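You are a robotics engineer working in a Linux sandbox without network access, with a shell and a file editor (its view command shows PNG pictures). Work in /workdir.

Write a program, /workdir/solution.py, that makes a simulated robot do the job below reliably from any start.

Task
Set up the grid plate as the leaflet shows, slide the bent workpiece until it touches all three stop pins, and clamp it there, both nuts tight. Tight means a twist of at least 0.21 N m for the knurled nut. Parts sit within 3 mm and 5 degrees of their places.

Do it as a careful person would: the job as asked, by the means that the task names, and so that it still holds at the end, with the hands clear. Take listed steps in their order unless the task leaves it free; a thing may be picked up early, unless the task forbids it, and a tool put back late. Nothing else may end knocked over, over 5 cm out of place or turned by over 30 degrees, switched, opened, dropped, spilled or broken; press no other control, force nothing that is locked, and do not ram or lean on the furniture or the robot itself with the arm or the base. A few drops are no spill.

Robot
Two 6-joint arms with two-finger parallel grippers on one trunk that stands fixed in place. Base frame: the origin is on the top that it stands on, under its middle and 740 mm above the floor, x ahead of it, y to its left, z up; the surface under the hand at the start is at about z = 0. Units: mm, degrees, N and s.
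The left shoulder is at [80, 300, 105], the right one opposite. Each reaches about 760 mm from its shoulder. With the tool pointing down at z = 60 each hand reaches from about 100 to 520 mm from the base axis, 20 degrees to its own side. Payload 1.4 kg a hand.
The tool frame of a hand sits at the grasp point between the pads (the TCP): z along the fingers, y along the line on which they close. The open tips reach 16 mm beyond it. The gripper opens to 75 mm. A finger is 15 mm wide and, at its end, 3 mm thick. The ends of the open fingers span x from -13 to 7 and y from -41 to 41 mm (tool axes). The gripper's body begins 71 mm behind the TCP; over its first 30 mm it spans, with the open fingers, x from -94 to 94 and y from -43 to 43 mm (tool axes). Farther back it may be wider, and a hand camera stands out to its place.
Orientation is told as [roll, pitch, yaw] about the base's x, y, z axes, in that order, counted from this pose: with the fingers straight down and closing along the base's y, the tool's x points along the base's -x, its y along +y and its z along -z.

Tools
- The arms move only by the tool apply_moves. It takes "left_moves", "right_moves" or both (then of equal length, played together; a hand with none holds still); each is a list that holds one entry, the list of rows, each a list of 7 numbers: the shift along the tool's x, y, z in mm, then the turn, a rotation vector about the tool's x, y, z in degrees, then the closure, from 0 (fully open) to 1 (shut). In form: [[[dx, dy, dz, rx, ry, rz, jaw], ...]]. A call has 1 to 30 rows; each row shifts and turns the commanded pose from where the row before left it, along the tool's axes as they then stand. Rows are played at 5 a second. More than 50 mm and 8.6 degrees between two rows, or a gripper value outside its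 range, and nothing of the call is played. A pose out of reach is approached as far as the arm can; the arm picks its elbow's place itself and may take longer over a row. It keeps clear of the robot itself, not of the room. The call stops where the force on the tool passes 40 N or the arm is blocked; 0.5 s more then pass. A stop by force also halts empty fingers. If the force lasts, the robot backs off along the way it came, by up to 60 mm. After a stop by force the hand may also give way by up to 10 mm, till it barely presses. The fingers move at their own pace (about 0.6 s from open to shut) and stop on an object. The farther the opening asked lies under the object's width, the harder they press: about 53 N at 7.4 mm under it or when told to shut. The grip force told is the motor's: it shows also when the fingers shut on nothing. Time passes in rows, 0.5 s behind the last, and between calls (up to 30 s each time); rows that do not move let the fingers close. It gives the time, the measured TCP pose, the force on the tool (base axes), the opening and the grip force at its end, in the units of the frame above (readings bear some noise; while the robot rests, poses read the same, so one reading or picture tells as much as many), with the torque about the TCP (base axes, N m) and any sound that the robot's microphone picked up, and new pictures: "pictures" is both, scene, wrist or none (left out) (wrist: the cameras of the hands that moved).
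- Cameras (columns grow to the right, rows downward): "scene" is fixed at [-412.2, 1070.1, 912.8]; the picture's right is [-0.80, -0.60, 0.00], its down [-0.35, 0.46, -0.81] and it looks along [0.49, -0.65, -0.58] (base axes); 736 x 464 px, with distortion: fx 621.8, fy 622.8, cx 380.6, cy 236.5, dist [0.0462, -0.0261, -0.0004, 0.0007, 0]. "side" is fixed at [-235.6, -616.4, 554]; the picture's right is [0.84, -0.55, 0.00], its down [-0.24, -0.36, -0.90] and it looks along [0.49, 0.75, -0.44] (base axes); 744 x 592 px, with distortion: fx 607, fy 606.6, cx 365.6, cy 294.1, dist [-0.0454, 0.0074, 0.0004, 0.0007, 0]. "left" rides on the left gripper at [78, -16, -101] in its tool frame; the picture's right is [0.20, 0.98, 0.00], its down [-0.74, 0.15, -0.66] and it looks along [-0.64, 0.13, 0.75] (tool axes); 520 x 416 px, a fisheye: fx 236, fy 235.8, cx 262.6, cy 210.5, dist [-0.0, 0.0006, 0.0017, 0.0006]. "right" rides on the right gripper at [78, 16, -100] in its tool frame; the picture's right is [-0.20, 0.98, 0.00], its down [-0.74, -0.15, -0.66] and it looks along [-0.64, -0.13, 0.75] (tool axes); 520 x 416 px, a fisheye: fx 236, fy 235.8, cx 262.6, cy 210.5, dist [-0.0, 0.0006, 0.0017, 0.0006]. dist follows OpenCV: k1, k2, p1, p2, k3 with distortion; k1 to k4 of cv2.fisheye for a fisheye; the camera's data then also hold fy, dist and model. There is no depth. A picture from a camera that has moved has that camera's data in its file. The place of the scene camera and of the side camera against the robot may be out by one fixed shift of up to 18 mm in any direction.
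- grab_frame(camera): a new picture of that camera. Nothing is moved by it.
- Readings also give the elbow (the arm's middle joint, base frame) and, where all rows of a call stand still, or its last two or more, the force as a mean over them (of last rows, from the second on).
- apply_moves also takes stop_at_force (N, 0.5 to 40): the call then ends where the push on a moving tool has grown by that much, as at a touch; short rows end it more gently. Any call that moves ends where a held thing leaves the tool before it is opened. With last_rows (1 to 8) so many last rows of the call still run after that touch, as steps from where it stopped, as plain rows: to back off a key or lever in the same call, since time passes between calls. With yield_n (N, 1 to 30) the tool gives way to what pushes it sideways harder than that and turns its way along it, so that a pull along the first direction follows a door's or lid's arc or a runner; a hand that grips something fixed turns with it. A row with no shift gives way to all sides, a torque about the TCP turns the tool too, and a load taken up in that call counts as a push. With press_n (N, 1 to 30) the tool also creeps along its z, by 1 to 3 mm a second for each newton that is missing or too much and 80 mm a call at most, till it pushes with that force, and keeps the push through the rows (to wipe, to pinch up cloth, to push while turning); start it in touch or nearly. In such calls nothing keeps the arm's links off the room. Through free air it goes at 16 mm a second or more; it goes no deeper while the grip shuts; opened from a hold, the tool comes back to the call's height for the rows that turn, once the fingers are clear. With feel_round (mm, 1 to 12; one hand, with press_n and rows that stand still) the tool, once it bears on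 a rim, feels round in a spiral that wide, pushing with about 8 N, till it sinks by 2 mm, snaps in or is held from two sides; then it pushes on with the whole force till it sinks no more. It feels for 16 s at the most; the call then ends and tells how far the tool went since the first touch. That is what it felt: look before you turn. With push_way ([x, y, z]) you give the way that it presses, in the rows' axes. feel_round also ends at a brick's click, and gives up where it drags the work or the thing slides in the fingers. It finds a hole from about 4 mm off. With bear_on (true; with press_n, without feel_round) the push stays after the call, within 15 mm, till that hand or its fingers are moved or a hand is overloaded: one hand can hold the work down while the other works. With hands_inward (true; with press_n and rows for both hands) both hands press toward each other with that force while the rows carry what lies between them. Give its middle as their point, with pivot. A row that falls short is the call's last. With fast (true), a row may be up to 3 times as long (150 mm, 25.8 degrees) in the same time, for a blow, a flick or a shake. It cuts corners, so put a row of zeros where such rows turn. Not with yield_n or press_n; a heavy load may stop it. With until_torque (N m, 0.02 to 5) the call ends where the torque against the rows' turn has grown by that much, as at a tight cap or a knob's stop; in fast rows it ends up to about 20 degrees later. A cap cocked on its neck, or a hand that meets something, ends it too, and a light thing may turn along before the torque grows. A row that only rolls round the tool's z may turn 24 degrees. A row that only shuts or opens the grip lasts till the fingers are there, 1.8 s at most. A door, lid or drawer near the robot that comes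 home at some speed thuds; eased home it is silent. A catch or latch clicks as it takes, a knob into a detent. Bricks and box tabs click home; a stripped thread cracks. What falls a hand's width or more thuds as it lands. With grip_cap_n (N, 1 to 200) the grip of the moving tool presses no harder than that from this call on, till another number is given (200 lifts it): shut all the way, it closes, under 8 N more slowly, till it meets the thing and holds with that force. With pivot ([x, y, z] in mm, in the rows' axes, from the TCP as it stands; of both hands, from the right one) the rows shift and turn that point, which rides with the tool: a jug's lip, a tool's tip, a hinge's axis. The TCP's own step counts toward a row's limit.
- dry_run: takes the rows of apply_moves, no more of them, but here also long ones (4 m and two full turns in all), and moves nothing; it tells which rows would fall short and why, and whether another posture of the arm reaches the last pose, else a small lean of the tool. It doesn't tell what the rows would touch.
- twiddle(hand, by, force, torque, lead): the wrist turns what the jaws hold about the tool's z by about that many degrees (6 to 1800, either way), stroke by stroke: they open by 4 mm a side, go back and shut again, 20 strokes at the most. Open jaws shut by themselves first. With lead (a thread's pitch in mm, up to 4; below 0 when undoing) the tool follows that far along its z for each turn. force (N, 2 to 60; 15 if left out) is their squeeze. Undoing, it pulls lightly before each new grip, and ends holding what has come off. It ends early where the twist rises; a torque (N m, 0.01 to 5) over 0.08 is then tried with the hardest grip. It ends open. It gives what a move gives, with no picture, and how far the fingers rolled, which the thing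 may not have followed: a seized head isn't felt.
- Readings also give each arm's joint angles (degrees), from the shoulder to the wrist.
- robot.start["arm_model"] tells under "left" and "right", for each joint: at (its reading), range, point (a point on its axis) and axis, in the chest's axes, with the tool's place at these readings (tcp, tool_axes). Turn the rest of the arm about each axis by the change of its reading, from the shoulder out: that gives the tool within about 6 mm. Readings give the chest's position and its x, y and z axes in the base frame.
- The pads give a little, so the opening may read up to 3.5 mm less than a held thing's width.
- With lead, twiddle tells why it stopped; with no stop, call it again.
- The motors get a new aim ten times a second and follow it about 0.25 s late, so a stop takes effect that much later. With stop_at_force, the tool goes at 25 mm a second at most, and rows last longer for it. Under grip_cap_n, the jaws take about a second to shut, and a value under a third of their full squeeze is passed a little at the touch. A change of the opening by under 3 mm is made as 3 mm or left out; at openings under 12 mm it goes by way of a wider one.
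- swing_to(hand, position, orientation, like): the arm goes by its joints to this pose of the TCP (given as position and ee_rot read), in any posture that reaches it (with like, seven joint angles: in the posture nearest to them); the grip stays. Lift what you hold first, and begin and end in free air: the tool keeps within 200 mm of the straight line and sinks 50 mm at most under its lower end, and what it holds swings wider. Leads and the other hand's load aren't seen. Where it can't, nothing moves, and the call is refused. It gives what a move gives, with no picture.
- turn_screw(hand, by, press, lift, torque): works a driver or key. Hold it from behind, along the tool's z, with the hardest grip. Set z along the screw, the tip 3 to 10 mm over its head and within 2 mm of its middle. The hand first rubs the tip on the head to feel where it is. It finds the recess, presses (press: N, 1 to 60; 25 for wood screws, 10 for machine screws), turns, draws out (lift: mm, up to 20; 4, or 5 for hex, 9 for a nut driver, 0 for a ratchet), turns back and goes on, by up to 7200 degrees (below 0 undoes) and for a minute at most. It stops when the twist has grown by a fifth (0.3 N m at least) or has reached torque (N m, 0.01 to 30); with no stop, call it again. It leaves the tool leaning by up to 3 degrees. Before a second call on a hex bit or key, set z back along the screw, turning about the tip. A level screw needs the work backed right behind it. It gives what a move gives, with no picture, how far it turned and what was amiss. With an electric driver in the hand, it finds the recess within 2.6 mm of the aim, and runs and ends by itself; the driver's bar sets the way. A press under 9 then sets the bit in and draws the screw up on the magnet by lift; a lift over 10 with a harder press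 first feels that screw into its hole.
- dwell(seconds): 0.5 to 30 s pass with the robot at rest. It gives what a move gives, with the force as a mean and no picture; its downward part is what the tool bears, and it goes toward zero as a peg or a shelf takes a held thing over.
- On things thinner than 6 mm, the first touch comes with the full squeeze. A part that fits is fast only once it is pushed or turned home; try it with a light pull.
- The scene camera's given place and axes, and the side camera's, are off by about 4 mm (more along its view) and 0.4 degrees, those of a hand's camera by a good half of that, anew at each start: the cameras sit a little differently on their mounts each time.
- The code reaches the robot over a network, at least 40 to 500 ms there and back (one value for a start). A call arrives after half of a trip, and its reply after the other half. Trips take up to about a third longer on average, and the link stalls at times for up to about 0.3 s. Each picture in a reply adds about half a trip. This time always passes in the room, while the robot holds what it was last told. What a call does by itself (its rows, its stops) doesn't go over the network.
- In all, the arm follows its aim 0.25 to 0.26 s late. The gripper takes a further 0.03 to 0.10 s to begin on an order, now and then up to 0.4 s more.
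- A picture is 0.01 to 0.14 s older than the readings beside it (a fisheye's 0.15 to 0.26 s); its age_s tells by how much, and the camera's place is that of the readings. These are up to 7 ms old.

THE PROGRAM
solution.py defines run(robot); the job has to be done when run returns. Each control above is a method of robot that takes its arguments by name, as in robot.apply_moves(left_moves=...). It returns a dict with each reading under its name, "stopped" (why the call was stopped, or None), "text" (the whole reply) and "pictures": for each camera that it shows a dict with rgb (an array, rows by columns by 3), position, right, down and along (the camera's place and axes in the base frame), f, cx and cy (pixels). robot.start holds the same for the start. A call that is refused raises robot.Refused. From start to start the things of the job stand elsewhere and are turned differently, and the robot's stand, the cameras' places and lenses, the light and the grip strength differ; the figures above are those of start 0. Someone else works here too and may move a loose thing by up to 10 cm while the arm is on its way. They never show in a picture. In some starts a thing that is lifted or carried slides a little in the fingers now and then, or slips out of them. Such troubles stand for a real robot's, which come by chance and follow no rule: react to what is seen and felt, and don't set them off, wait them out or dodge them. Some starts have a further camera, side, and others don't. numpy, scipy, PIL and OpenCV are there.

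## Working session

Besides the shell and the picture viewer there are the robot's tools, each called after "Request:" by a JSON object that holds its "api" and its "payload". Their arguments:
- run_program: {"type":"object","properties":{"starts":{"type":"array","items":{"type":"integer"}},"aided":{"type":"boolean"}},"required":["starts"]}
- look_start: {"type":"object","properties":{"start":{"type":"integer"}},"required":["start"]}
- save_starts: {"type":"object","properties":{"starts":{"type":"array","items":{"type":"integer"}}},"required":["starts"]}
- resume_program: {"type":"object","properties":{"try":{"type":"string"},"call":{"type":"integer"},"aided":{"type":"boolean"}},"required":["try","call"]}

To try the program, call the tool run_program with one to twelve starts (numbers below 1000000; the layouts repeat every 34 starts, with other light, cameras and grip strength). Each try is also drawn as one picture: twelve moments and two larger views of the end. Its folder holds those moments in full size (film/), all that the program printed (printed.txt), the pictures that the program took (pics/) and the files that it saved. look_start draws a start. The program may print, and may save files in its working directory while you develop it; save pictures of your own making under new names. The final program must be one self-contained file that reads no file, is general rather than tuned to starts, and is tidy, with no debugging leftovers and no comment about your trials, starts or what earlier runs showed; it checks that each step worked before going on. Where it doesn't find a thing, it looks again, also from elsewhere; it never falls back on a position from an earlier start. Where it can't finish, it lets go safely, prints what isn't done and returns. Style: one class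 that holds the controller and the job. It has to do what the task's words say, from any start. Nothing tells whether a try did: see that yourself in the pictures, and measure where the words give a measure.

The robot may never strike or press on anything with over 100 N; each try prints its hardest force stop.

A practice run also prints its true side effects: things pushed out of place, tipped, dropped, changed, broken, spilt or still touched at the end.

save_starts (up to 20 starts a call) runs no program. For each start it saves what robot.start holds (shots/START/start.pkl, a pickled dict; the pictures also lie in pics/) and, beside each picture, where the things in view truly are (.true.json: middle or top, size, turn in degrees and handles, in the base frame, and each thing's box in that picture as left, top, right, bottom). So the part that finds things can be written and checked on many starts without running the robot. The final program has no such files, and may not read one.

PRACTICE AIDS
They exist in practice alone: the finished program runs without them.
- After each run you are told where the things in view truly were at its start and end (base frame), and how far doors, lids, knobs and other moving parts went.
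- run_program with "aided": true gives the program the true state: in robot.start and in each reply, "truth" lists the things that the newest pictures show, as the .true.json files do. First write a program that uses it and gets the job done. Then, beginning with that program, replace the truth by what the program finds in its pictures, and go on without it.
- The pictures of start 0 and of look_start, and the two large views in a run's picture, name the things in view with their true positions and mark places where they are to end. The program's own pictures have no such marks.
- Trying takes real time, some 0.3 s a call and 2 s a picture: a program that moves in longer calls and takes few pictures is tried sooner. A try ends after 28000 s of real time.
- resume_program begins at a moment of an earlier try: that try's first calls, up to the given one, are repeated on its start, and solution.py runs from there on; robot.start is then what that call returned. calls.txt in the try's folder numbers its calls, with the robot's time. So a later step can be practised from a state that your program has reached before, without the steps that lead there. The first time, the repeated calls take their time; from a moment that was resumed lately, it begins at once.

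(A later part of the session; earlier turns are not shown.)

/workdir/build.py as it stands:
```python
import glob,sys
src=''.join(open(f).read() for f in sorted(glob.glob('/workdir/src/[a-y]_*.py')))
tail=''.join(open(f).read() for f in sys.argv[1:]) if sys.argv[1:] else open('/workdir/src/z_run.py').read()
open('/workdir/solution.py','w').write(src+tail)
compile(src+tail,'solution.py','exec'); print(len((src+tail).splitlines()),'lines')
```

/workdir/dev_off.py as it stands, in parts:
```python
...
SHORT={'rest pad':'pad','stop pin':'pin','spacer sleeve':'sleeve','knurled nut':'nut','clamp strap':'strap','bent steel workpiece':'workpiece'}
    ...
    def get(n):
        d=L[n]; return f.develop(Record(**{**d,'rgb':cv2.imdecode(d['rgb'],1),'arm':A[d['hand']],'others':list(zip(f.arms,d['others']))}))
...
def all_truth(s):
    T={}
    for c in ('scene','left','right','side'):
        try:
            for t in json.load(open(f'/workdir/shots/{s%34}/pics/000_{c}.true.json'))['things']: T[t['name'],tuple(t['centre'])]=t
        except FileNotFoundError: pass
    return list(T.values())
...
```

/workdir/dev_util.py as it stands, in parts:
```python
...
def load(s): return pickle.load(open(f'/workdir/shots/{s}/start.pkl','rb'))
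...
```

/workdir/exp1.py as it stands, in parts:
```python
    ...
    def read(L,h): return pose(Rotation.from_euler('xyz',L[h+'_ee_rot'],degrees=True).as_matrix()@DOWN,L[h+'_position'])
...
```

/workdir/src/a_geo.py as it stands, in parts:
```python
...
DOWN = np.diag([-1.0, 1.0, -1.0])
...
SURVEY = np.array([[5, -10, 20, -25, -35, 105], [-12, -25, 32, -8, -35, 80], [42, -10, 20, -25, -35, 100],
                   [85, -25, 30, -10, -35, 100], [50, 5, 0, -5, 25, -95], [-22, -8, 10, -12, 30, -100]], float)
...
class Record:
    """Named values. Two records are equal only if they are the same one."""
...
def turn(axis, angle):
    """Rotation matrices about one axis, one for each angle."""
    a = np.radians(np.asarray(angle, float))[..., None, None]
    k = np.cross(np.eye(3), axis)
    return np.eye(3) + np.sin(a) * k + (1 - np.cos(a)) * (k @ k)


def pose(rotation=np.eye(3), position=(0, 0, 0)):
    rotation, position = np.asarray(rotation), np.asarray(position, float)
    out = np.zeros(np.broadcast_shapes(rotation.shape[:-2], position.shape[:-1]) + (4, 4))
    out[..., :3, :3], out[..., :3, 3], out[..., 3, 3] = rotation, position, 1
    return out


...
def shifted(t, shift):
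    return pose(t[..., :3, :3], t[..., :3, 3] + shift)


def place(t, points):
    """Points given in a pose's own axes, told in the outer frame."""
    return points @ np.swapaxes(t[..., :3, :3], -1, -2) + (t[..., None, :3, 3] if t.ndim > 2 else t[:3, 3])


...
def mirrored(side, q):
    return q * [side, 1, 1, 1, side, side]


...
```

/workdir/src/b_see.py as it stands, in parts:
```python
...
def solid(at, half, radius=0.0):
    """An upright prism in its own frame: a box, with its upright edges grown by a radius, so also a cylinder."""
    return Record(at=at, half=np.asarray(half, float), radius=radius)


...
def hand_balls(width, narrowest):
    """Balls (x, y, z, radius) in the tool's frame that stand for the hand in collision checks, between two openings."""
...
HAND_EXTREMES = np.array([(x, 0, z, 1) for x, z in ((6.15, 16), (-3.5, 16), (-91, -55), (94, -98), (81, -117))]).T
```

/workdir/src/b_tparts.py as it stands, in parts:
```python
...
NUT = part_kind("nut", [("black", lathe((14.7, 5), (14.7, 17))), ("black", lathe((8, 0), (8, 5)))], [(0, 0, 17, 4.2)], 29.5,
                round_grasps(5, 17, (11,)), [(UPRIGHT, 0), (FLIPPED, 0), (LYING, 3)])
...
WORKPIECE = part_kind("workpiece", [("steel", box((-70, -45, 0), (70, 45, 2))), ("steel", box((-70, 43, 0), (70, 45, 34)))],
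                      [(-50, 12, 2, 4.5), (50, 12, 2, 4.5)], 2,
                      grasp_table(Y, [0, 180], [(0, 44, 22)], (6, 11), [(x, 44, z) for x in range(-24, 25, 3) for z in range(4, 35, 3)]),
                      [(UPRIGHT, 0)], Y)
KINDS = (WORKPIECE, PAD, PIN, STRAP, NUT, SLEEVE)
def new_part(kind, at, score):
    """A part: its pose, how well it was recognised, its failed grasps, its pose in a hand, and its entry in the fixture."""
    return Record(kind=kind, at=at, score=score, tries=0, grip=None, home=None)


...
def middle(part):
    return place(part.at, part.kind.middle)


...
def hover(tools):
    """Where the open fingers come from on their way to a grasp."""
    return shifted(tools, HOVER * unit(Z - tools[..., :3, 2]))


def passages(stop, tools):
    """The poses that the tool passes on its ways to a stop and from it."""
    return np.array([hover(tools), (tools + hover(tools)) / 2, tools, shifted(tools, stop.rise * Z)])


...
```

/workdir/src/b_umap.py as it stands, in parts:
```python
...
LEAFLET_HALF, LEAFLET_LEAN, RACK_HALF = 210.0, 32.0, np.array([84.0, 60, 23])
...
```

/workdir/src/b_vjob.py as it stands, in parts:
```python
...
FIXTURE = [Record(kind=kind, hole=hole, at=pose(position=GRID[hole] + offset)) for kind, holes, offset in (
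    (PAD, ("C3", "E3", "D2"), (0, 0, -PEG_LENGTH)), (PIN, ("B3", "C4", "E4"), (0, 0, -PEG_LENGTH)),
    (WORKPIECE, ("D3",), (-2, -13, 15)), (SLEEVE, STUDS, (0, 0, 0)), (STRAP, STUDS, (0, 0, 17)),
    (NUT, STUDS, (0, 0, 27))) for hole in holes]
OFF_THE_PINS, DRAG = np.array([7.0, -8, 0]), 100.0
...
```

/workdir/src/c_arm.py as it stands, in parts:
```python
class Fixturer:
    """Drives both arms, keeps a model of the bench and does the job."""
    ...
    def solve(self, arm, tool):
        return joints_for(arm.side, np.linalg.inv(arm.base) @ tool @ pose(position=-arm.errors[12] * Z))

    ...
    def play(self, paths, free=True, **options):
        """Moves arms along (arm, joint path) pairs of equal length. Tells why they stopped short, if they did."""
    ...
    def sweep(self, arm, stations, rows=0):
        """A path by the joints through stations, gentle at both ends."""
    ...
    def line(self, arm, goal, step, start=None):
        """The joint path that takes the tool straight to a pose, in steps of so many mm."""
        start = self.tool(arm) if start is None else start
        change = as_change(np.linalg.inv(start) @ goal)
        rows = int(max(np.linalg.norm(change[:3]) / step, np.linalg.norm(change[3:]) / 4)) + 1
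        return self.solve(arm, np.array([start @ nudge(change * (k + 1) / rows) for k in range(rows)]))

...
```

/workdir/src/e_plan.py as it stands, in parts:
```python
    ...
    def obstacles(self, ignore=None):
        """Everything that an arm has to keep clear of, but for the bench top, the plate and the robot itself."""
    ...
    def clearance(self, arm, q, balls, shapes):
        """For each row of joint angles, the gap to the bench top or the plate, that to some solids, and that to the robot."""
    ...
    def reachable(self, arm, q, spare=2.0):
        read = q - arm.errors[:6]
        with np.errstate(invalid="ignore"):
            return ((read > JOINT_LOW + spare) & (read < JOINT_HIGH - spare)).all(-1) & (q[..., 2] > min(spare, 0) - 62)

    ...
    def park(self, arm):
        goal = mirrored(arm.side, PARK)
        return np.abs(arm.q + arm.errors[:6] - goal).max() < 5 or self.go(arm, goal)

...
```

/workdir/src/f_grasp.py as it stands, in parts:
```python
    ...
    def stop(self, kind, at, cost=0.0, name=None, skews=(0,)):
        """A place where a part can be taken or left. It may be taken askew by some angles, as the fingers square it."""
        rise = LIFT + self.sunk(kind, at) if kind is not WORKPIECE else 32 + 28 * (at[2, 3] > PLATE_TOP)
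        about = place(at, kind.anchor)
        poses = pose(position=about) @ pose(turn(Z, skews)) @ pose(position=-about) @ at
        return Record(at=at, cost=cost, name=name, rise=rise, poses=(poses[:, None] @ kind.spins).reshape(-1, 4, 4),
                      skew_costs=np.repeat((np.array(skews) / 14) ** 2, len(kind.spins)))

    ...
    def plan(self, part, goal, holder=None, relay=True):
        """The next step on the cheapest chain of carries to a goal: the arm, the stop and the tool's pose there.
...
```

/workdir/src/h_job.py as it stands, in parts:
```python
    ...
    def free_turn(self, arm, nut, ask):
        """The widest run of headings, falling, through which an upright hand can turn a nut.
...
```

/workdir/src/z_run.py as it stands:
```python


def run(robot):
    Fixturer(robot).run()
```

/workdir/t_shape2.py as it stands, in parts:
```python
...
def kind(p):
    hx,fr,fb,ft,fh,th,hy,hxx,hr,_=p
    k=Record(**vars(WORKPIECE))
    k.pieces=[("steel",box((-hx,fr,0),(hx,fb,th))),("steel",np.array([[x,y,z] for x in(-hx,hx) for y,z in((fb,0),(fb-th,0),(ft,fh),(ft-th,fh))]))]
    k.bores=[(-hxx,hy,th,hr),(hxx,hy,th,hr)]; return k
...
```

View /workdir/tmp/a.png

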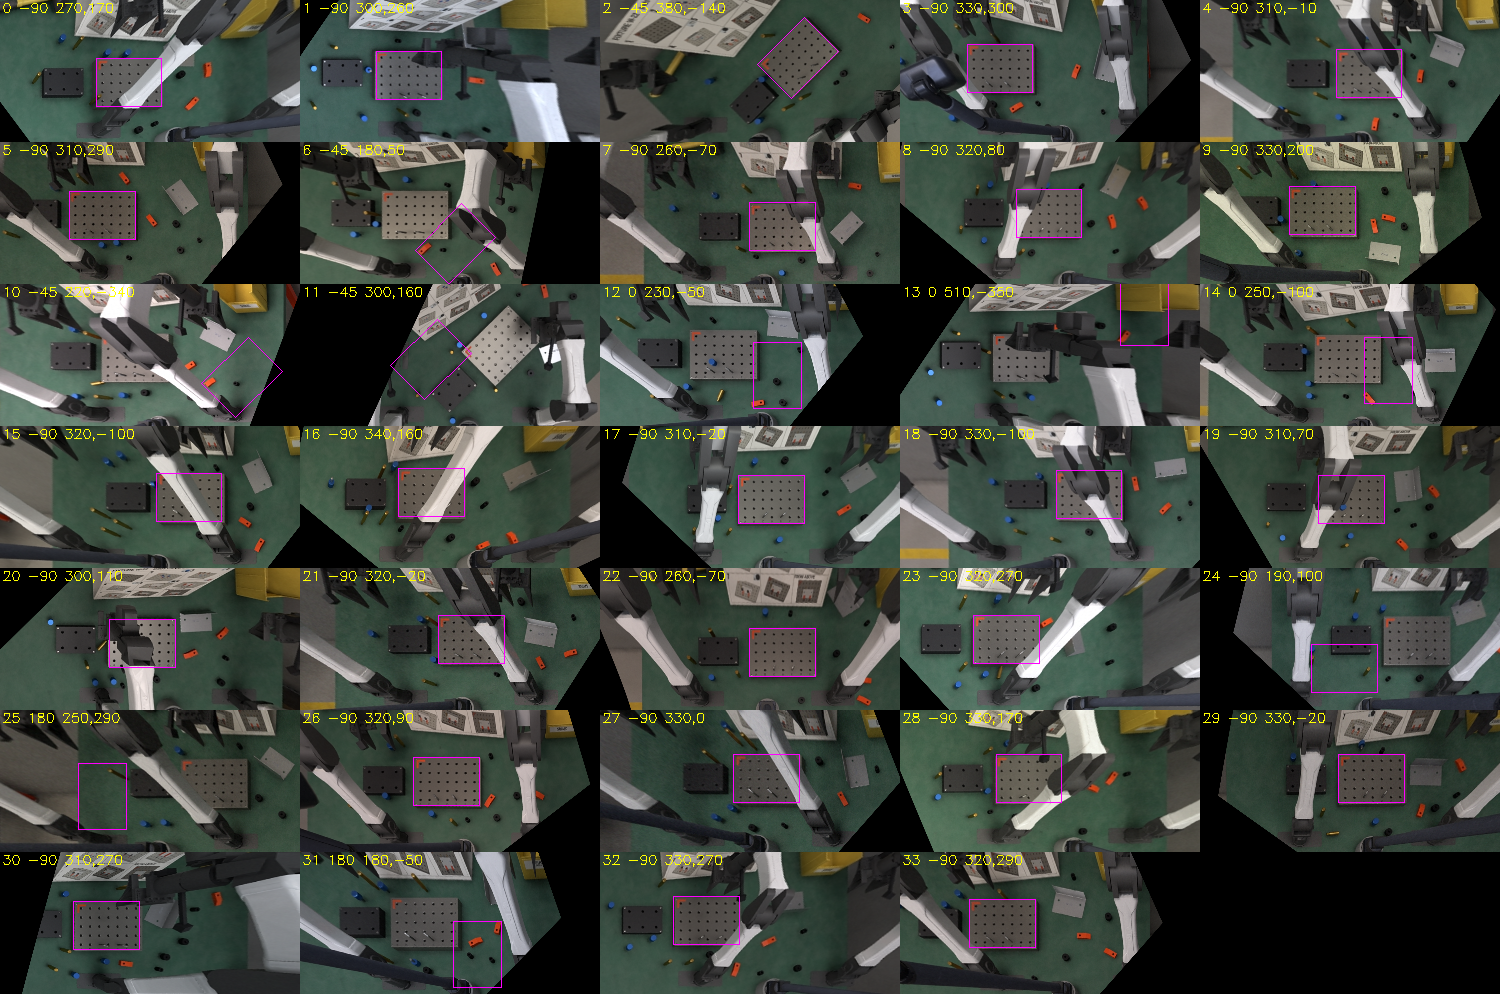

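```bash
cd /workdir && cat > t_all.py <<'EOF'
from dev_off import *
PL={0:(260,180),1:(310,280),2:(380,-140),3:(310,280),4:(310,-20),5:(310,280),6:(310,230),7:(260,-70),8:(310,80),9:(310,180),10:(310,130),11:(380,-140),12:(310,180),13:(310,130),14:(310,80),15:(310,-120),16:(310,130),17:(310,-20),18:(310,-120),19:(310,80),20:(310,130),21:(310,-20),22:(260,-70),23:(310,280),24:(310,-220),25:(310,-220),26:(310,80),27:(310,-20),28:(310,180),29:(310,-20),30:(310,280),31:(310,180),32:(310,280),33:(310,280)}
DATA={s:(PL[s],[(SHORT.get(t['name'],t['name']),t['centre'],t['yaw'],t['tilt'],t['size']) for t in all_truth(s)]) for s in PL}
open('exp9_data.py','w').write('DATA='+repr(DATA)+'\n')
EOF
python t_all.py; cat > exp9.py <<'EOF'
import time
np.set_printoptions(suppress=True,linewidth=200,precision=0)
def stage(f,s):
    (px,py),things=DATA[s]; f.plate=pose(turn(Z,-45 if s in(2,11) else -90),[px,py,22]); f.parts=[]
    f.rack=[solid(f.plate@pose(position=(-297,0,-22)),RACK_HALF)]; f.furniture=list(f.rack); K={k.name:k for k in KINDS}
    for a in f.arms: a.barred=[]; a.failures=[]
    for n,c,yaw,tilt,size in things:
        if n=='leaflet': f.furniture.append(solid(pose(turn(Z,yaw+(90 if s not in (2,11) else 90)),[*c[:2],0])@pose(position=(-83,0,0))@pose(turn(Y,LEAFLET_LEAN))@pose(position=(56,0,160)),(60,216,165)))
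        elif n not in K: f.furniture.append(solid(pose(turn(Z,yaw),c),np.array(size)/2))
        else:
            k=K[n]; R=turn(Z,yaw)@turn(Y,tilt); f.parts.append(new_part(k,pose(R,c-R@((k.corners.min(0)+k.corners.max(0))/2)),1))
def trial(f,s,out):
    stage(f,s); line=[]
    for e in FIXTURE:
        at=shifted(e.at,OFF_THE_PINS*(e.kind is WORKPIECE)); goal=f.stop(e.kind,f.plate@at,name=e.hole)
        c=[p for p in f.parts if p.kind is e.kind and not p.home]
        if not c: line.append('no '+e.kind.name); continue
        p=c[0]; t=time.process_time(); nb=sum(len(a.barred) for a in f.arms); st=f.plan(p,goal); dt=time.process_time()-t; nb=sum(len(a.barred) for a in f.arms)-nb
        if st is None: line.append(f'NONE {e.kind.name}{middle(p)} b{nb} {dt:.0f}s')
        else:
            b=f.clearance(st.arm,f.solve(st.arm,passages(st.stop,st.tool)),e.kind.hand,[])[2].min()
            if st.cost>15 or b<15 or nb: line.append(f'{e.kind.name}{middle(p)[:2]} c{st.cost:.0f} g{b:.0f} b{nb} {dt:.0f}s')
        p.at=f.plate@e.at; p.home=e
    for nut in [p for p in f.parts if p.kind is NUT]:
        n=[len(f.free_turn(a,nut,False)) for a in f.arms]
        if max(n)<=14: line.append(f'turn {n} {[len(f.free_turn(a,nut,True)) for a in f.arms]}')
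    print(s,'; '.join(line).replace('.','').replace('  ',' '),file=out,flush=True)
def run(robot):
    f=Fixturer(robot)
    for a in f.arms: a.errors=a.errors*0
    raised=[(a,mirrored(a.side,SURVEY[0])) for a in f.arms]; n=max(len(f.sweep(a,[q])) for a,q in raised)
    f.play([(a,f.sweep(a,[q],n)) for a,q in raised]); [f.park(a) for a in f.arms]
    out=open('log.txt','w')
    for s in (LAY[0::2] if robot.start['left_position'][0]==393.8 else LAY[1::2]): trial(f,s,out)
EOF
cat > t_all2.py <<'EOF'
from dev_off import *
exec(open('exp9_data.py').read()+open('exp9.py').read())
f=Fixturer(Record(start=pickle.load(open('runs/020_start1/start.pkl','rb'))))
for a in f.arms: a.errors=a.errors*0
Fixturer.permitted=lambda s,a,q: np.ones(len(q),bool)
for s in map(int,sys.argv[1:]): trial(f,s,sys.stdout)
EOF
(python t_all2.py $(seq 0 2 33) > tmp/o1.txt 2>&1 &  python t_all2.py $(seq 1 2 33) > tmp/o2.txt 2>&1; wait); sort -n tmp/o1.txt tmp/o2.txt
```

```text
0 strap[ 328 -189] c18 g126 b0 2s; turn [0, 0] [30, 0]
1 pad[333 452] c25 g155 b0 6s; pin[152 315] c8 g-2 b0 10s; strap[ 320 -200] c16 g169 b0 2s; nut[ 36 102] c9 g13 b0 0s; nut[141 236] c10 g-6 b0 0s; turn [9, 0] [30, 0]; turn [11, 0] [30, 0]
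2 pad[91 30] c8 g9 b0 9s; NONE workpiece[ 736 -181  1] b0 0s; NONE strap[ 670 -333  5] b0 1s; strap[ 553 -431] c16 g185 b0 1s; nut[ 672 -470] c17 g230 b0 1s
3 pad[331 783] c22 g247 b0 6s; strap[146 220] c15 g-15 b0 1s; strap[307 -49] c16 g190 b0 1s; nut[156 322] c11 g-11 b0 0s; nut[51 76] c9 g4 b0 0s; turn [9, 0] [30, 0]; turn [11, 0] [30, 0]
4 pad[154 375] c8 g8 b0 6s; pin[135 318] c10 g-13 b0 8s; strap[ 93 -33] c13 g5 b0 1s
5 pad[176 279] c7 g7 b0 6s; turn [9, 0] [30, 0]; turn [11, 0] [30, 0]
6 strap[160 200] c13 g8 b0 1s; turn [9, 0] [30, 0]
7 pad[413 243] c21 g140 b0 4s; pad[ 58 -68] c8 g6 b0 13s; strap[ -20 -212] c15 g-11 b0 2s
8 pin[136 206] c6 g13 b0 9s
9 pad[134 297] c24 g-16 b0 3s
10 pad[136 387] c7 g10 b0 5s; pin[194 307] c19 g22 b0 5s; pin[132 257] c9 g-13 b0 9s
11 pad[41 69] c9 g-2 b0 11s; NONE sleeve[ 735 -387  9] b0 1s; NONE strap[ 664 -272  5] b0 1s; NONE strap[ 621 -344  5] b0 1s
12 pad[166 338] c8 g6 b0 5s; pin[137 211] c21 g9 b0 9s; strap[100 39] c18 g12 b0 2s; strap[ 182 -274] c14 g-0 b0 1s
13 pin[152 307] c8 g-2 b0 9s; sleeve[130 232] c13 g-7 b0 3s; NONE sleeve[321 -19  9] b0 6s
14 pad[142 244] c9 g-5 b0 9s; nut[ 167 -296] c15 g5 b0 2s
15 pad[384 55] c19 g142 b0 7s; pin[151 221] c7 g13 b0 8s
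16 pad[371 624] c21 g222 b0 4s; sleeve[169 308] c11 g4 b0 4s; strap[ 132 -197] c14 g-0 b0 1s; strap[ 98 -68] c12 g10 b0 1s; NONE nut[377 -21 12] b0 5s
17 pin[166 330] c7 g12 b0 7s
18 pad[404 110] c22 g152 b0 5s; strap[ 373 -318] c17 g136 b0 3s
19 pad[133 387] c8 g5 b0 7s; nut[ 151 -300] c17 g-8 b0 2s
20 pad[140 253] c10 g-9 b0 10s; pad[135 334] c10 g-14 b0 7s; pin[288 295] c20 g89 b0 8s; sleeve[110 207] c12 g1 b0 5s; nut[ 131 -231] c12 g-8 b0 0s
21 
22 pad[148 246] c9 g5 b0 9s; pad[149 336] c10 g-8 b0 6s
23 pin[174 308] c16 g5 b0 3s; strap[127 214] c19 g17 b0 4s; turn [9, 0] [30, 0]; turn [11, 0] [30, 0]
24 strap[ 295 -618] c17 g137 b0 3s; strap[ 111 -378] c20 g9 b0 5s; nut[ 147 -239] c10 g-4 b0 0s; turn [0, 10] [0, 30]
25 strap[ 303 -657] c18 g156 b0 3s; turn [0, 10] [0, 30]
26 pad[245 353] c22 g-14 b0 10s
27 pad[138 208] c7 g10 b0 6s; strap[ 155 -220] c12 g4 b0 1s
28 pad[479 266] c27 g167 b0 6s; sleeve[170 344] c11 g11 b0 3s; strap[ 320 -209] c17 g130 b0 1s; nut[146 231] c10 g-2 b0 0s
29 strap[ 181 -242] c12 g14 b0 1s; nut[ 186 -300] c9 g11 b0 0s
30 pad[157 293] c9 g-7 b0 6s; strap[ 434 -220] c20 g188 b0 2s; turn [9, 0] [30, 0]; turn [11, 0] [30, 0]
31 pad[143 235] c20 g18 b0 3s; pin[147 349] c8 g5 b0 8s
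32 pin[125 368] c8 g-3 b0 9s; sleeve[83 33] c11 g6 b0 4s; strap[226 -6] c17 g147 b0 2s; nut[165 264] c10 g1 b0 0s; turn [9, 0] [30, 0]; turn [11, 0] [30, 0]
33 turn [9, 0] [30, 0]; turn [11, 0] [30, 0]
```

```bash
cd /workdir && sed -i 's/13:(310,130)/13:(310,180)/; s/16:(310,130)/16:(310,180)/' t_all.py && python t_all.py && echo "LAY=[s for s in range(34) if s not in (21,17,8,15,18,25,29,33)]" >> exp9_data.py && python build.py exp9_data.py exp9.py
```

```text
2047 lines
```

Request:
{"api": "run_program", "payload": {"starts": [0,1]}}

```text
start 0: the program ran to its end; ended at 635 s after 1212 calls; force stops 0; side effects: none; picture: runs/021_start0/film.png
truly, at the start (base frame, mm): rest pad middle [460.0, 477.0, 15.0], turned -156.0 degrees; rest pad middle [392.0, 191.0, 15.0], turned 142.0 degrees; rest pad middle [393.0, 279.0, 15.0], turned 138.0 degrees; stop pin middle [277.0, 598.0, 28.0], turned -51.0 degrees; stop pin middle [181.0, 339.0, 28.0], turned 46.0 degrees; stop pin middle [431.0, 413.0, 28.0], turned 0.0 degrees; bent steel workpiece middle [395.0, -64.0, 17.0], turned -92.0 degrees; spacer sleeve middle [84.0, 55.0, 9.0], turned -154.0 degrees; clamp strap middle [328.0, -189.0, 5.0], turned 97.0 degrees; spacer sleeve middle [101.0, 182.0, 9.0], turned 32.0 degrees; clamp strap middle [177.0, -117.0, 5.0], turned 48.0 degrees; knurled nut middle [303.0, -60.0, 9.0], turned 98.0 degrees; knurled nut middle [56.0, 130.0, 9.0], turned 21.0 degrees; leaflet middle [571.0, 192.0, 133.0], turned -94.0 degrees; parts bin middle [590.0, -320.0, 63.0], turned -87.0 degrees; rubber mallet middle [630.0, 620.0, 29.0], turned -82.0 degrees
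truly, at the end (base frame, mm): rest pad middle [460.0, 477.0, 15.0], turned -156.0 degrees; rest pad middle [392.0, 191.0, 15.0], turned 142.0 degrees; rest pad middle [393.0, 279.0, 15.0], turned 138.0 degrees; stop pin middle [277.0, 598.0, 28.0], turned -51.0 degrees; stop pin middle [181.0, 339.0, 28.0], turned 46.0 degrees; stop pin middle [431.0, 413.0, 28.0], turned 0.0 degrees; bent steel workpiece middle [395.0, -64.0, 17.0], turned -92.0 degrees; spacer sleeve middle [84.0, 55.0, 9.0], turned -154.0 degrees; clamp strap middle [328.0, -189.0, 5.0], turned 97.0 degrees; spacer sleeve middle [101.0, 182.0, 9.0], turned 32.0 degrees; clamp strap middle [177.0, -117.0, 5.0], turned 48.0 degrees; knurled nut middle [303.0, -60.0, 9.0], turned 98.0 degrees; knurled nut middle [56.0, 130.0, 9.0], turned 21.0 degrees

start 1: the program ran to its end; ended at 614 s after 1307 calls; force stops 0; side effects: none; picture: runs/021_start1/film.png
truly, at the start (base frame, mm): rest pad middle [343.0, 701.0, 15.0], turned -95.0 degrees; rest pad middle [333.0, 452.0, 15.0], turned -34.0 degrees; rest pad middle [123.0, 479.0, 15.0], turned 110.0 degrees; stop pin middle [183.0, 704.0, 28.0], turned -130.0 degrees; stop pin middle [438.0, 615.0, 28.0], turned -137.0 degrees; stop pin middle [152.0, 315.0, 28.0], turned -48.0 degrees; bent steel workpiece middle [487.0, 9.0, 17.0], turned 8.0 degrees; spacer sleeve middle [462.0, 317.0, 9.0], turned -136.0 degrees; clamp strap middle [284.0, -36.0, 5.0], turned -7.0 degrees; spacer sleeve middle [63.0, -78.0, 9.0], turned -88.0 degrees; clamp strap middle [320.0, -200.0, 5.0], turned -161.0 degrees; knurled nut middle [36.0, 102.0, 9.0], turned -74.0 degrees; knurled nut middle [141.0, 236.0, 9.0], turned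 104.0 degrees; leaflet middle [605.0, 321.0, 133.0], turned -93.0 degrees; parts bin middle [640.0, -220.0, 63.0], turned -87.0 degrees
truly, at the end (base frame, mm): rest pad middle [343.0, 701.0, 15.0], turned -95.0 degrees; rest pad middle [333.0, 452.0, 15.0], turned -34.0 degrees; rest pad middle [123.0, 479.0, 15.0], turned 110.0 degrees; stop pin middle [183.0, 704.0, 28.0], turned -130.0 degrees; stop pin middle [438.0, 615.0, 28.0], turned -137.0 degrees; stop pin middle [152.0, 315.0, 28.0], turned -48.0 degrees; bent steel workpiece middle [487.0, 9.0, 17.0], turned 8.0 degrees; spacer sleeve middle [462.0, 317.0, 9.0], turned -136.0 degrees; clamp strap middle [284.0, -36.0, 5.0], turned -7.0 degrees; spacer sleeve middle [63.0, -78.0, 9.0], turned -88.0 degrees; clamp strap middle [320.0, -200.0, 5.0], turned -161.0 degrees; knurled nut middle [36.0, 102.0, 9.0], turned -74.0 degrees; knurled nut middle [141.0, 236.0, 9.0], turned 104.0 degrees
```

```bash
cd /workdir && sort -n runs/021_start*/log.txt
```

```text
0 sleeve[101 182] c11 g23 b16 8s; strap[ 328 -189] c18 g126 b0 2s; turn [0, 0] [17, 0]
1 pad[333 452] c25 g155 b0 6s; pin[152 315] c8 g2 b31 11s; strap[ 320 -200] c16 g169 b0 2s; nut[ 36 102] c9 g13 b0 0s; nut[141 236] c16 g11 b22 6s; turn [9, 0] [30, 0]; turn [11, 0] [30, 0]
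2 pad[91 30] c8 g9 b0 9s; NONE workpiece[ 736 -181  1] b0 0s; NONE strap[ 670 -333  5] b0 1s; strap[ 553 -431] c16 g185 b0 1s; nut[ 672 -470] c17 g230 b0 1s
3 pad[331 783] c22 g247 b0 6s; strap[146 220] c23 g18 b17 6s; strap[307 -49] c16 g190 b0 2s; nut[156 322] c17 g-11 b22 5s; nut[51 76] c9 g4 b0 0s; turn [9, 0] [30, 0]; turn [11, 0] [30, 0]
4 pad[154 375] c8 g19 b2 6s; pin[135 318] c10 g-7 b47 11s; strap[ 93 -33] c13 g5 b0 1s
5 pad[176 279] c8 g1 b8 8s; sleeve[124 169] c9 g37 b1 4s; turn [9, 0] [30, 0]; turn [11, 0] [30, 0]
6 strap[160 200] c20 g-9 b12 4s; strap[ 67 -123] c12 g44 b2 1s; turn [9, 0] [30, 0]
7 pad[413 243] c21 g140 b0 4s; pad[ 58 -68] c8 g8 b11 14s; NONE strap[ -20 -212  5] b25 8s; nut[ 57 -458] c8 g34 b1 0s
9 pad[134 297] c26 g-17 b17 7s
10 pad[142 181] c6 g33 b1 3s; pad[136 387] c8 g14 b11 7s; pin[194 307] c19 g22 b0 5s; pin[132 257] c10 g-7 b53 13s
11 pad[41 69] c9 g8 b7 11s; pin[158 221] c7 g25 b10 6s; NONE sleeve[ 735 -387  9] b0 1s; NONE strap[ 664 -272  5] b0 0s; NONE strap[ 621 -344  5] b0 0s
12 pad[166 338] c8 g13 b1 6s; pin[137 211] c25 g19 b221 48s; strap[100 39] c18 g12 b3 4s; strap[ 182 -274] c18 g15 b15 3s
13 pin[152 307] c9 g8 b47 12s; NONE sleeve[130 232  9] b184 22s; strap[445 39] c15 g186 b0 2s
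14 pad[142 244] c10 g8 b11 12s; nut[ 167 -296] c16 g17 b2 2s
16 pad[371 624] c21 g222 b0 4s; sleeve[169 308] c13 g6 b33 7s; strap[ 132 -197] c14 g-0 b0 1s; strap[ 98 -68] c12 g10 b0 1s
19 pad[133 387] c8 g7 b9 5s; nut[ 151 -300] c17 g-1 b4 3s
20 pad[140 253] c10 g-7 b5 10s; NONE pad[135 334 22] b157 41s; pin[288 295] c20 g89 b0 9s; sleeve[110 207] c13 g5 b42 7s; nut[ 131 -231] c16 g10 b12 3s
22 pad[148 246] c9 g11 b3 7s; pad[149 336] c10 g7 b2 6s; nut[ 48 -153] c8 g14 b8 1s
23 pad[154 378] c7 g11 b6 7s; pin[174 308] c28 g-1 b217 61s; strap[127 214] c19 g17 b0 4s; turn [9, 0] [30, 0]; turn [11, 0] [30, 0]
24 strap[ 295 -618] c17 g137 b0 2s; NONE strap[ 111 -378  5] b50 18s; nut[ 147 -239] c22 g-22 b136 18s; turn [0, 10] [0, 30]
26 NONE pad[245 353 22] b1 10s
27 pad[138 208] c8 g18 b5 8s; strap[ 155 -220] c14 g15 b8 2s
28 pad[479 266] c27 g167 b0 7s; sleeve[170 344] c11 g15 b10 4s; strap[ 320 -209] c17 g130 b0 1s; nut[146 231] c13 g-18 b13 1s
30 pad[ 94 424] c8 g4 b66 11s; pad[157 293] c11 g-13 b60 10s; strap[141 182] c13 g9 b5 1s; strap[ 434 -220] c20 g188 b0 2s; turn [9, 0] [30, 0]; turn [11, 0] [30, 0]
31 pad[143 235] c32 g4 b139 24s; pin[147 349] c8 g5 b21 10s; nut[105 180] c9 g6 b5 1s
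32 pin[125 368] c9 g1 b152 19s; sleeve[83 33] c12 g-0 b6 4s; strap[226 -6] c17 g147 b0 3s; strap[100 143] c11 g41 b2 0s; nut[165 264] c14 g-15 b15 3s; turn [9, 0] [30, 0]; turn [11, 0] [30, 0]
```

```bash
cd /workdir && cat > t_rough.py <<'EOF'
from dev_off import *
exec(open('exp9_data.py').read()+open('exp9.py').read())
f=Fixturer(Record(start=pickle.load(open('runs/020_start1/start.pkl','rb'))))
for a in f.arms: a.errors=a.errors*0
for s,xy in ((7,(-20,-212)),(13,(130,232)),(20,(135,334)),(24,(111,-378)),(26,(245,353)),(2,(670,-333)),(11,(735,-387)),(11,(664,-272)),(11,(621,-344)),(12,(137,211)),(23,(174,308)),(31,(143,235)),(24,(147,-239))):
    stage(f,s); p=min(f.parts,key=lambda p:np.linalg.norm(middle(p)[:2]-xy)); k=p.kind
    for T in (0,12,24):
      g=np.array(np.meshgrid(np.arange(-180,180,10),np.arange(-62,41,6),np.unique([-T,T]))).reshape(3,-1)
      R=turn(Z,g[0])@turn(X,g[2])@turn(Y,g[1])@DOWN
      C=place(p.at,k.pieces[0][1]); along=C@R[:,:,1].T; span=np.ptp(along,axis=0); top=C[:,2].max()
      c=middle(p)+R[:,:,1]*((along.max(0)+along.min(0))/2-R[:,:,1]@middle(p))[:,None]
      tools=pose(R,c)@pose(position=(-1,0,-13)); 
      low=(tools[:,2]@HAND_EXTREMES).min(1)-np.abs(R[:,2,1])*(span/2+10)
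      tools=shifted(tools,np.outer(np.maximum(1.5-low,0),Z))
      tip=(tools@[1,0,16,1])[:,2]+np.abs(R[:,2,1])*span/2
      ok=(span<63)&(tip<top-1.5); best=None
      for a in f.arms:
        q=f.solve(a,np.array([tools,shifted(tools,12*Z),hover(tools)])); good=ok&f.reachable(a,q,2).all(0); 
        for w in (35,50,75):
            m=good&(span+12<=w)&(span+12>{35:0,50:35,75:50}[w])
            if not m.any(): continue
            G=f.clearance(a,q[:,m].reshape(-1,6),hand_balls(w,w-14),f.obstacles(p)).reshape(3,3,-1).min(1)
            sc=np.where((G[0]>0)&(G[1]>1.5),G[2],-99); i=sc.argmax()
            if best is None or sc[i]>best[0]: best=(sc[i],a.name,(sc>10).sum(),g[:,m][:,i],span[m][i].round(),q[0,m][i].round(),G[:,i].round())
      print(s,k.name,xy,'tilt',T,best and f'{best[0]:.0f} '+' '.join(map(str,best[1:])))
EOF
python t_rough.py | sed 's/\.//g; s/  */ /g'
```

```text
7 strap (-20, -212) tilt 0 35 right 4 [140 40 0] 300 [137 25 32 -17 -2 3] [ 2 98 35]
7 strap (-20, -212) tilt 12 None
7 strap (-20, -212) tilt 24 None
13 sleeve (130, 232) tilt 0 37 right 10 [100 -56 0] 190 [ 77 29 17 -101 19 13] [ 3 15 37]
13 sleeve (130, 232) tilt 12 35 right 57 [100 -50 12] 220 [ 74 34 6 -86 27 9] [ 2 18 35]
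13 sleeve (130, 232) tilt 24 -99 left 0 [-170 -8 -24] 240 [ -66 -12 53 -16 -2 -103] [-1 10 3]
20 pad (135, 334) tilt 0 -1 left 0 [70 40 0] 260 [ 54 13 44 -19 -10 12] [15 8 -1]
20 pad (135, 334) tilt 12 4 left 0 [80 40 12] 280 [ 55 14 44 -17 -7 26] [7 6 4]
20 pad (135, 334) tilt 24 9 left 0 [-30 16 -24] 290 [ 13 -1 47 -18 -6 -48] [7 2 9]
24 strap (111, -378) tilt 0 19 right 9 [-60 40 0] 510 [-59 20 38 -19 1 -1] [ 2 16 19]
24 strap (111, -378) tilt 12 None
24 strap (111, -378) tilt 24 None
26 pad (245, 353) tilt 0 -99 left 0 [-40 -56 0] 260 [ 56 -15 59 -36 -56 -100] [ 8 -7 36]
26 pad (245, 353) tilt 12 -10 left 0 [ 10 -26 -12] 280 [ 31 -28 58 -51 -19 -14] [ 11 2 -10]
26 pad (245, 353) tilt 24 55 left 131 [ 50 22 -24] 290 [ 40 14 32 -26 -26 1] [ 6 2 55]
2 strap (670, -333) tilt 0 242 right 15 [ 0 -50 0] 430 [ -4 46 -12 -83 3 2] [ 1 41 242]
2 strap (670, -333) tilt 12 None
2 strap (670, -333) tilt 24 None
11 sleeve (735, -387) tilt 0 236 right 1 [ 10 -56 0] 190 [-11 62 -41 -75 17 12] [ 3 9 236]
11 sleeve (735, -387) tilt 12 233 right 4 [ 10 -50 -12] 220 [ -8 65 -48 -68 6 20] [ 2 13 233]
11 sleeve (735, -387) tilt 24 None
11 strap (664, -272) tilt 0 244 right 26 [ 0 -50 0] 620 [ 3 44 -10 -85 -2 -2] [ 1 10 244]
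11 strap (664, -272) tilt 12 None
11 strap (664, -272) tilt 24 None
11 strap (621, -344) tilt 0 251 right 19 [ 0 -50 0] 360 [ -6 36 5 -91 4 4] [ 2 38 251]
11 strap (621, -344) tilt 12 None
11 strap (621, -344) tilt 24 None
12 pin (137, 211) tilt 0 48 right 9 [120 -44 0] 420 [ 74 35 -0 -69 30 37] [ 2 8 48]
12 pin (137, 211) tilt 12 52 right 42 [ 90 -50 12] 300 [ 75 28 16 -93 19 1] [ 1 10 52]
12 pin (137, 211) tilt 24 55 right 2 [60 -8 24] 190 [ 73 58 -46 -26 21 -17] [ 1 4 55]
23 pin (174, 308) tilt 0 12 left 1 [80 16 0] 180 [ 37 -14 56 -31 -11 42] [ 2 7 12]
23 pin (174, 308) tilt 12 29 right 5 [ 80 -50 12] 180 [ 76 47 -16 -82 11 -7] [ 1 2 29]
23 pin (174, 308) tilt 24 -21 left 0 [ 80 4 -24] 180 [ 55 -44 69 -32 -23 25] [ 1 13 -21]
31 pad (143, 235) tilt 0 24 right 8 [110 -44 0] 260 [ 76 37 -3 -73 23 26] [ 2 8 24]
31 pad (143, 235) tilt 12 41 right 56 [160 -44 -12] 280 [ 71 53 -33 -33 44 88] [ 0 8 41]
31 pad (143, 235) tilt 24 None
24 nut (147, -239) tilt 0 30 left 12 [-120 -44 0] 290 [-74 41 -12 -64 -30 -37] [ 5 8 30]
24 nut (147, -239) tilt 12 42 left 59 [-140 -44 12] 310 [-73 41 -11 -60 -35 -62] [ 0 3 42]
24 nut (147, -239) tilt 24 None
```

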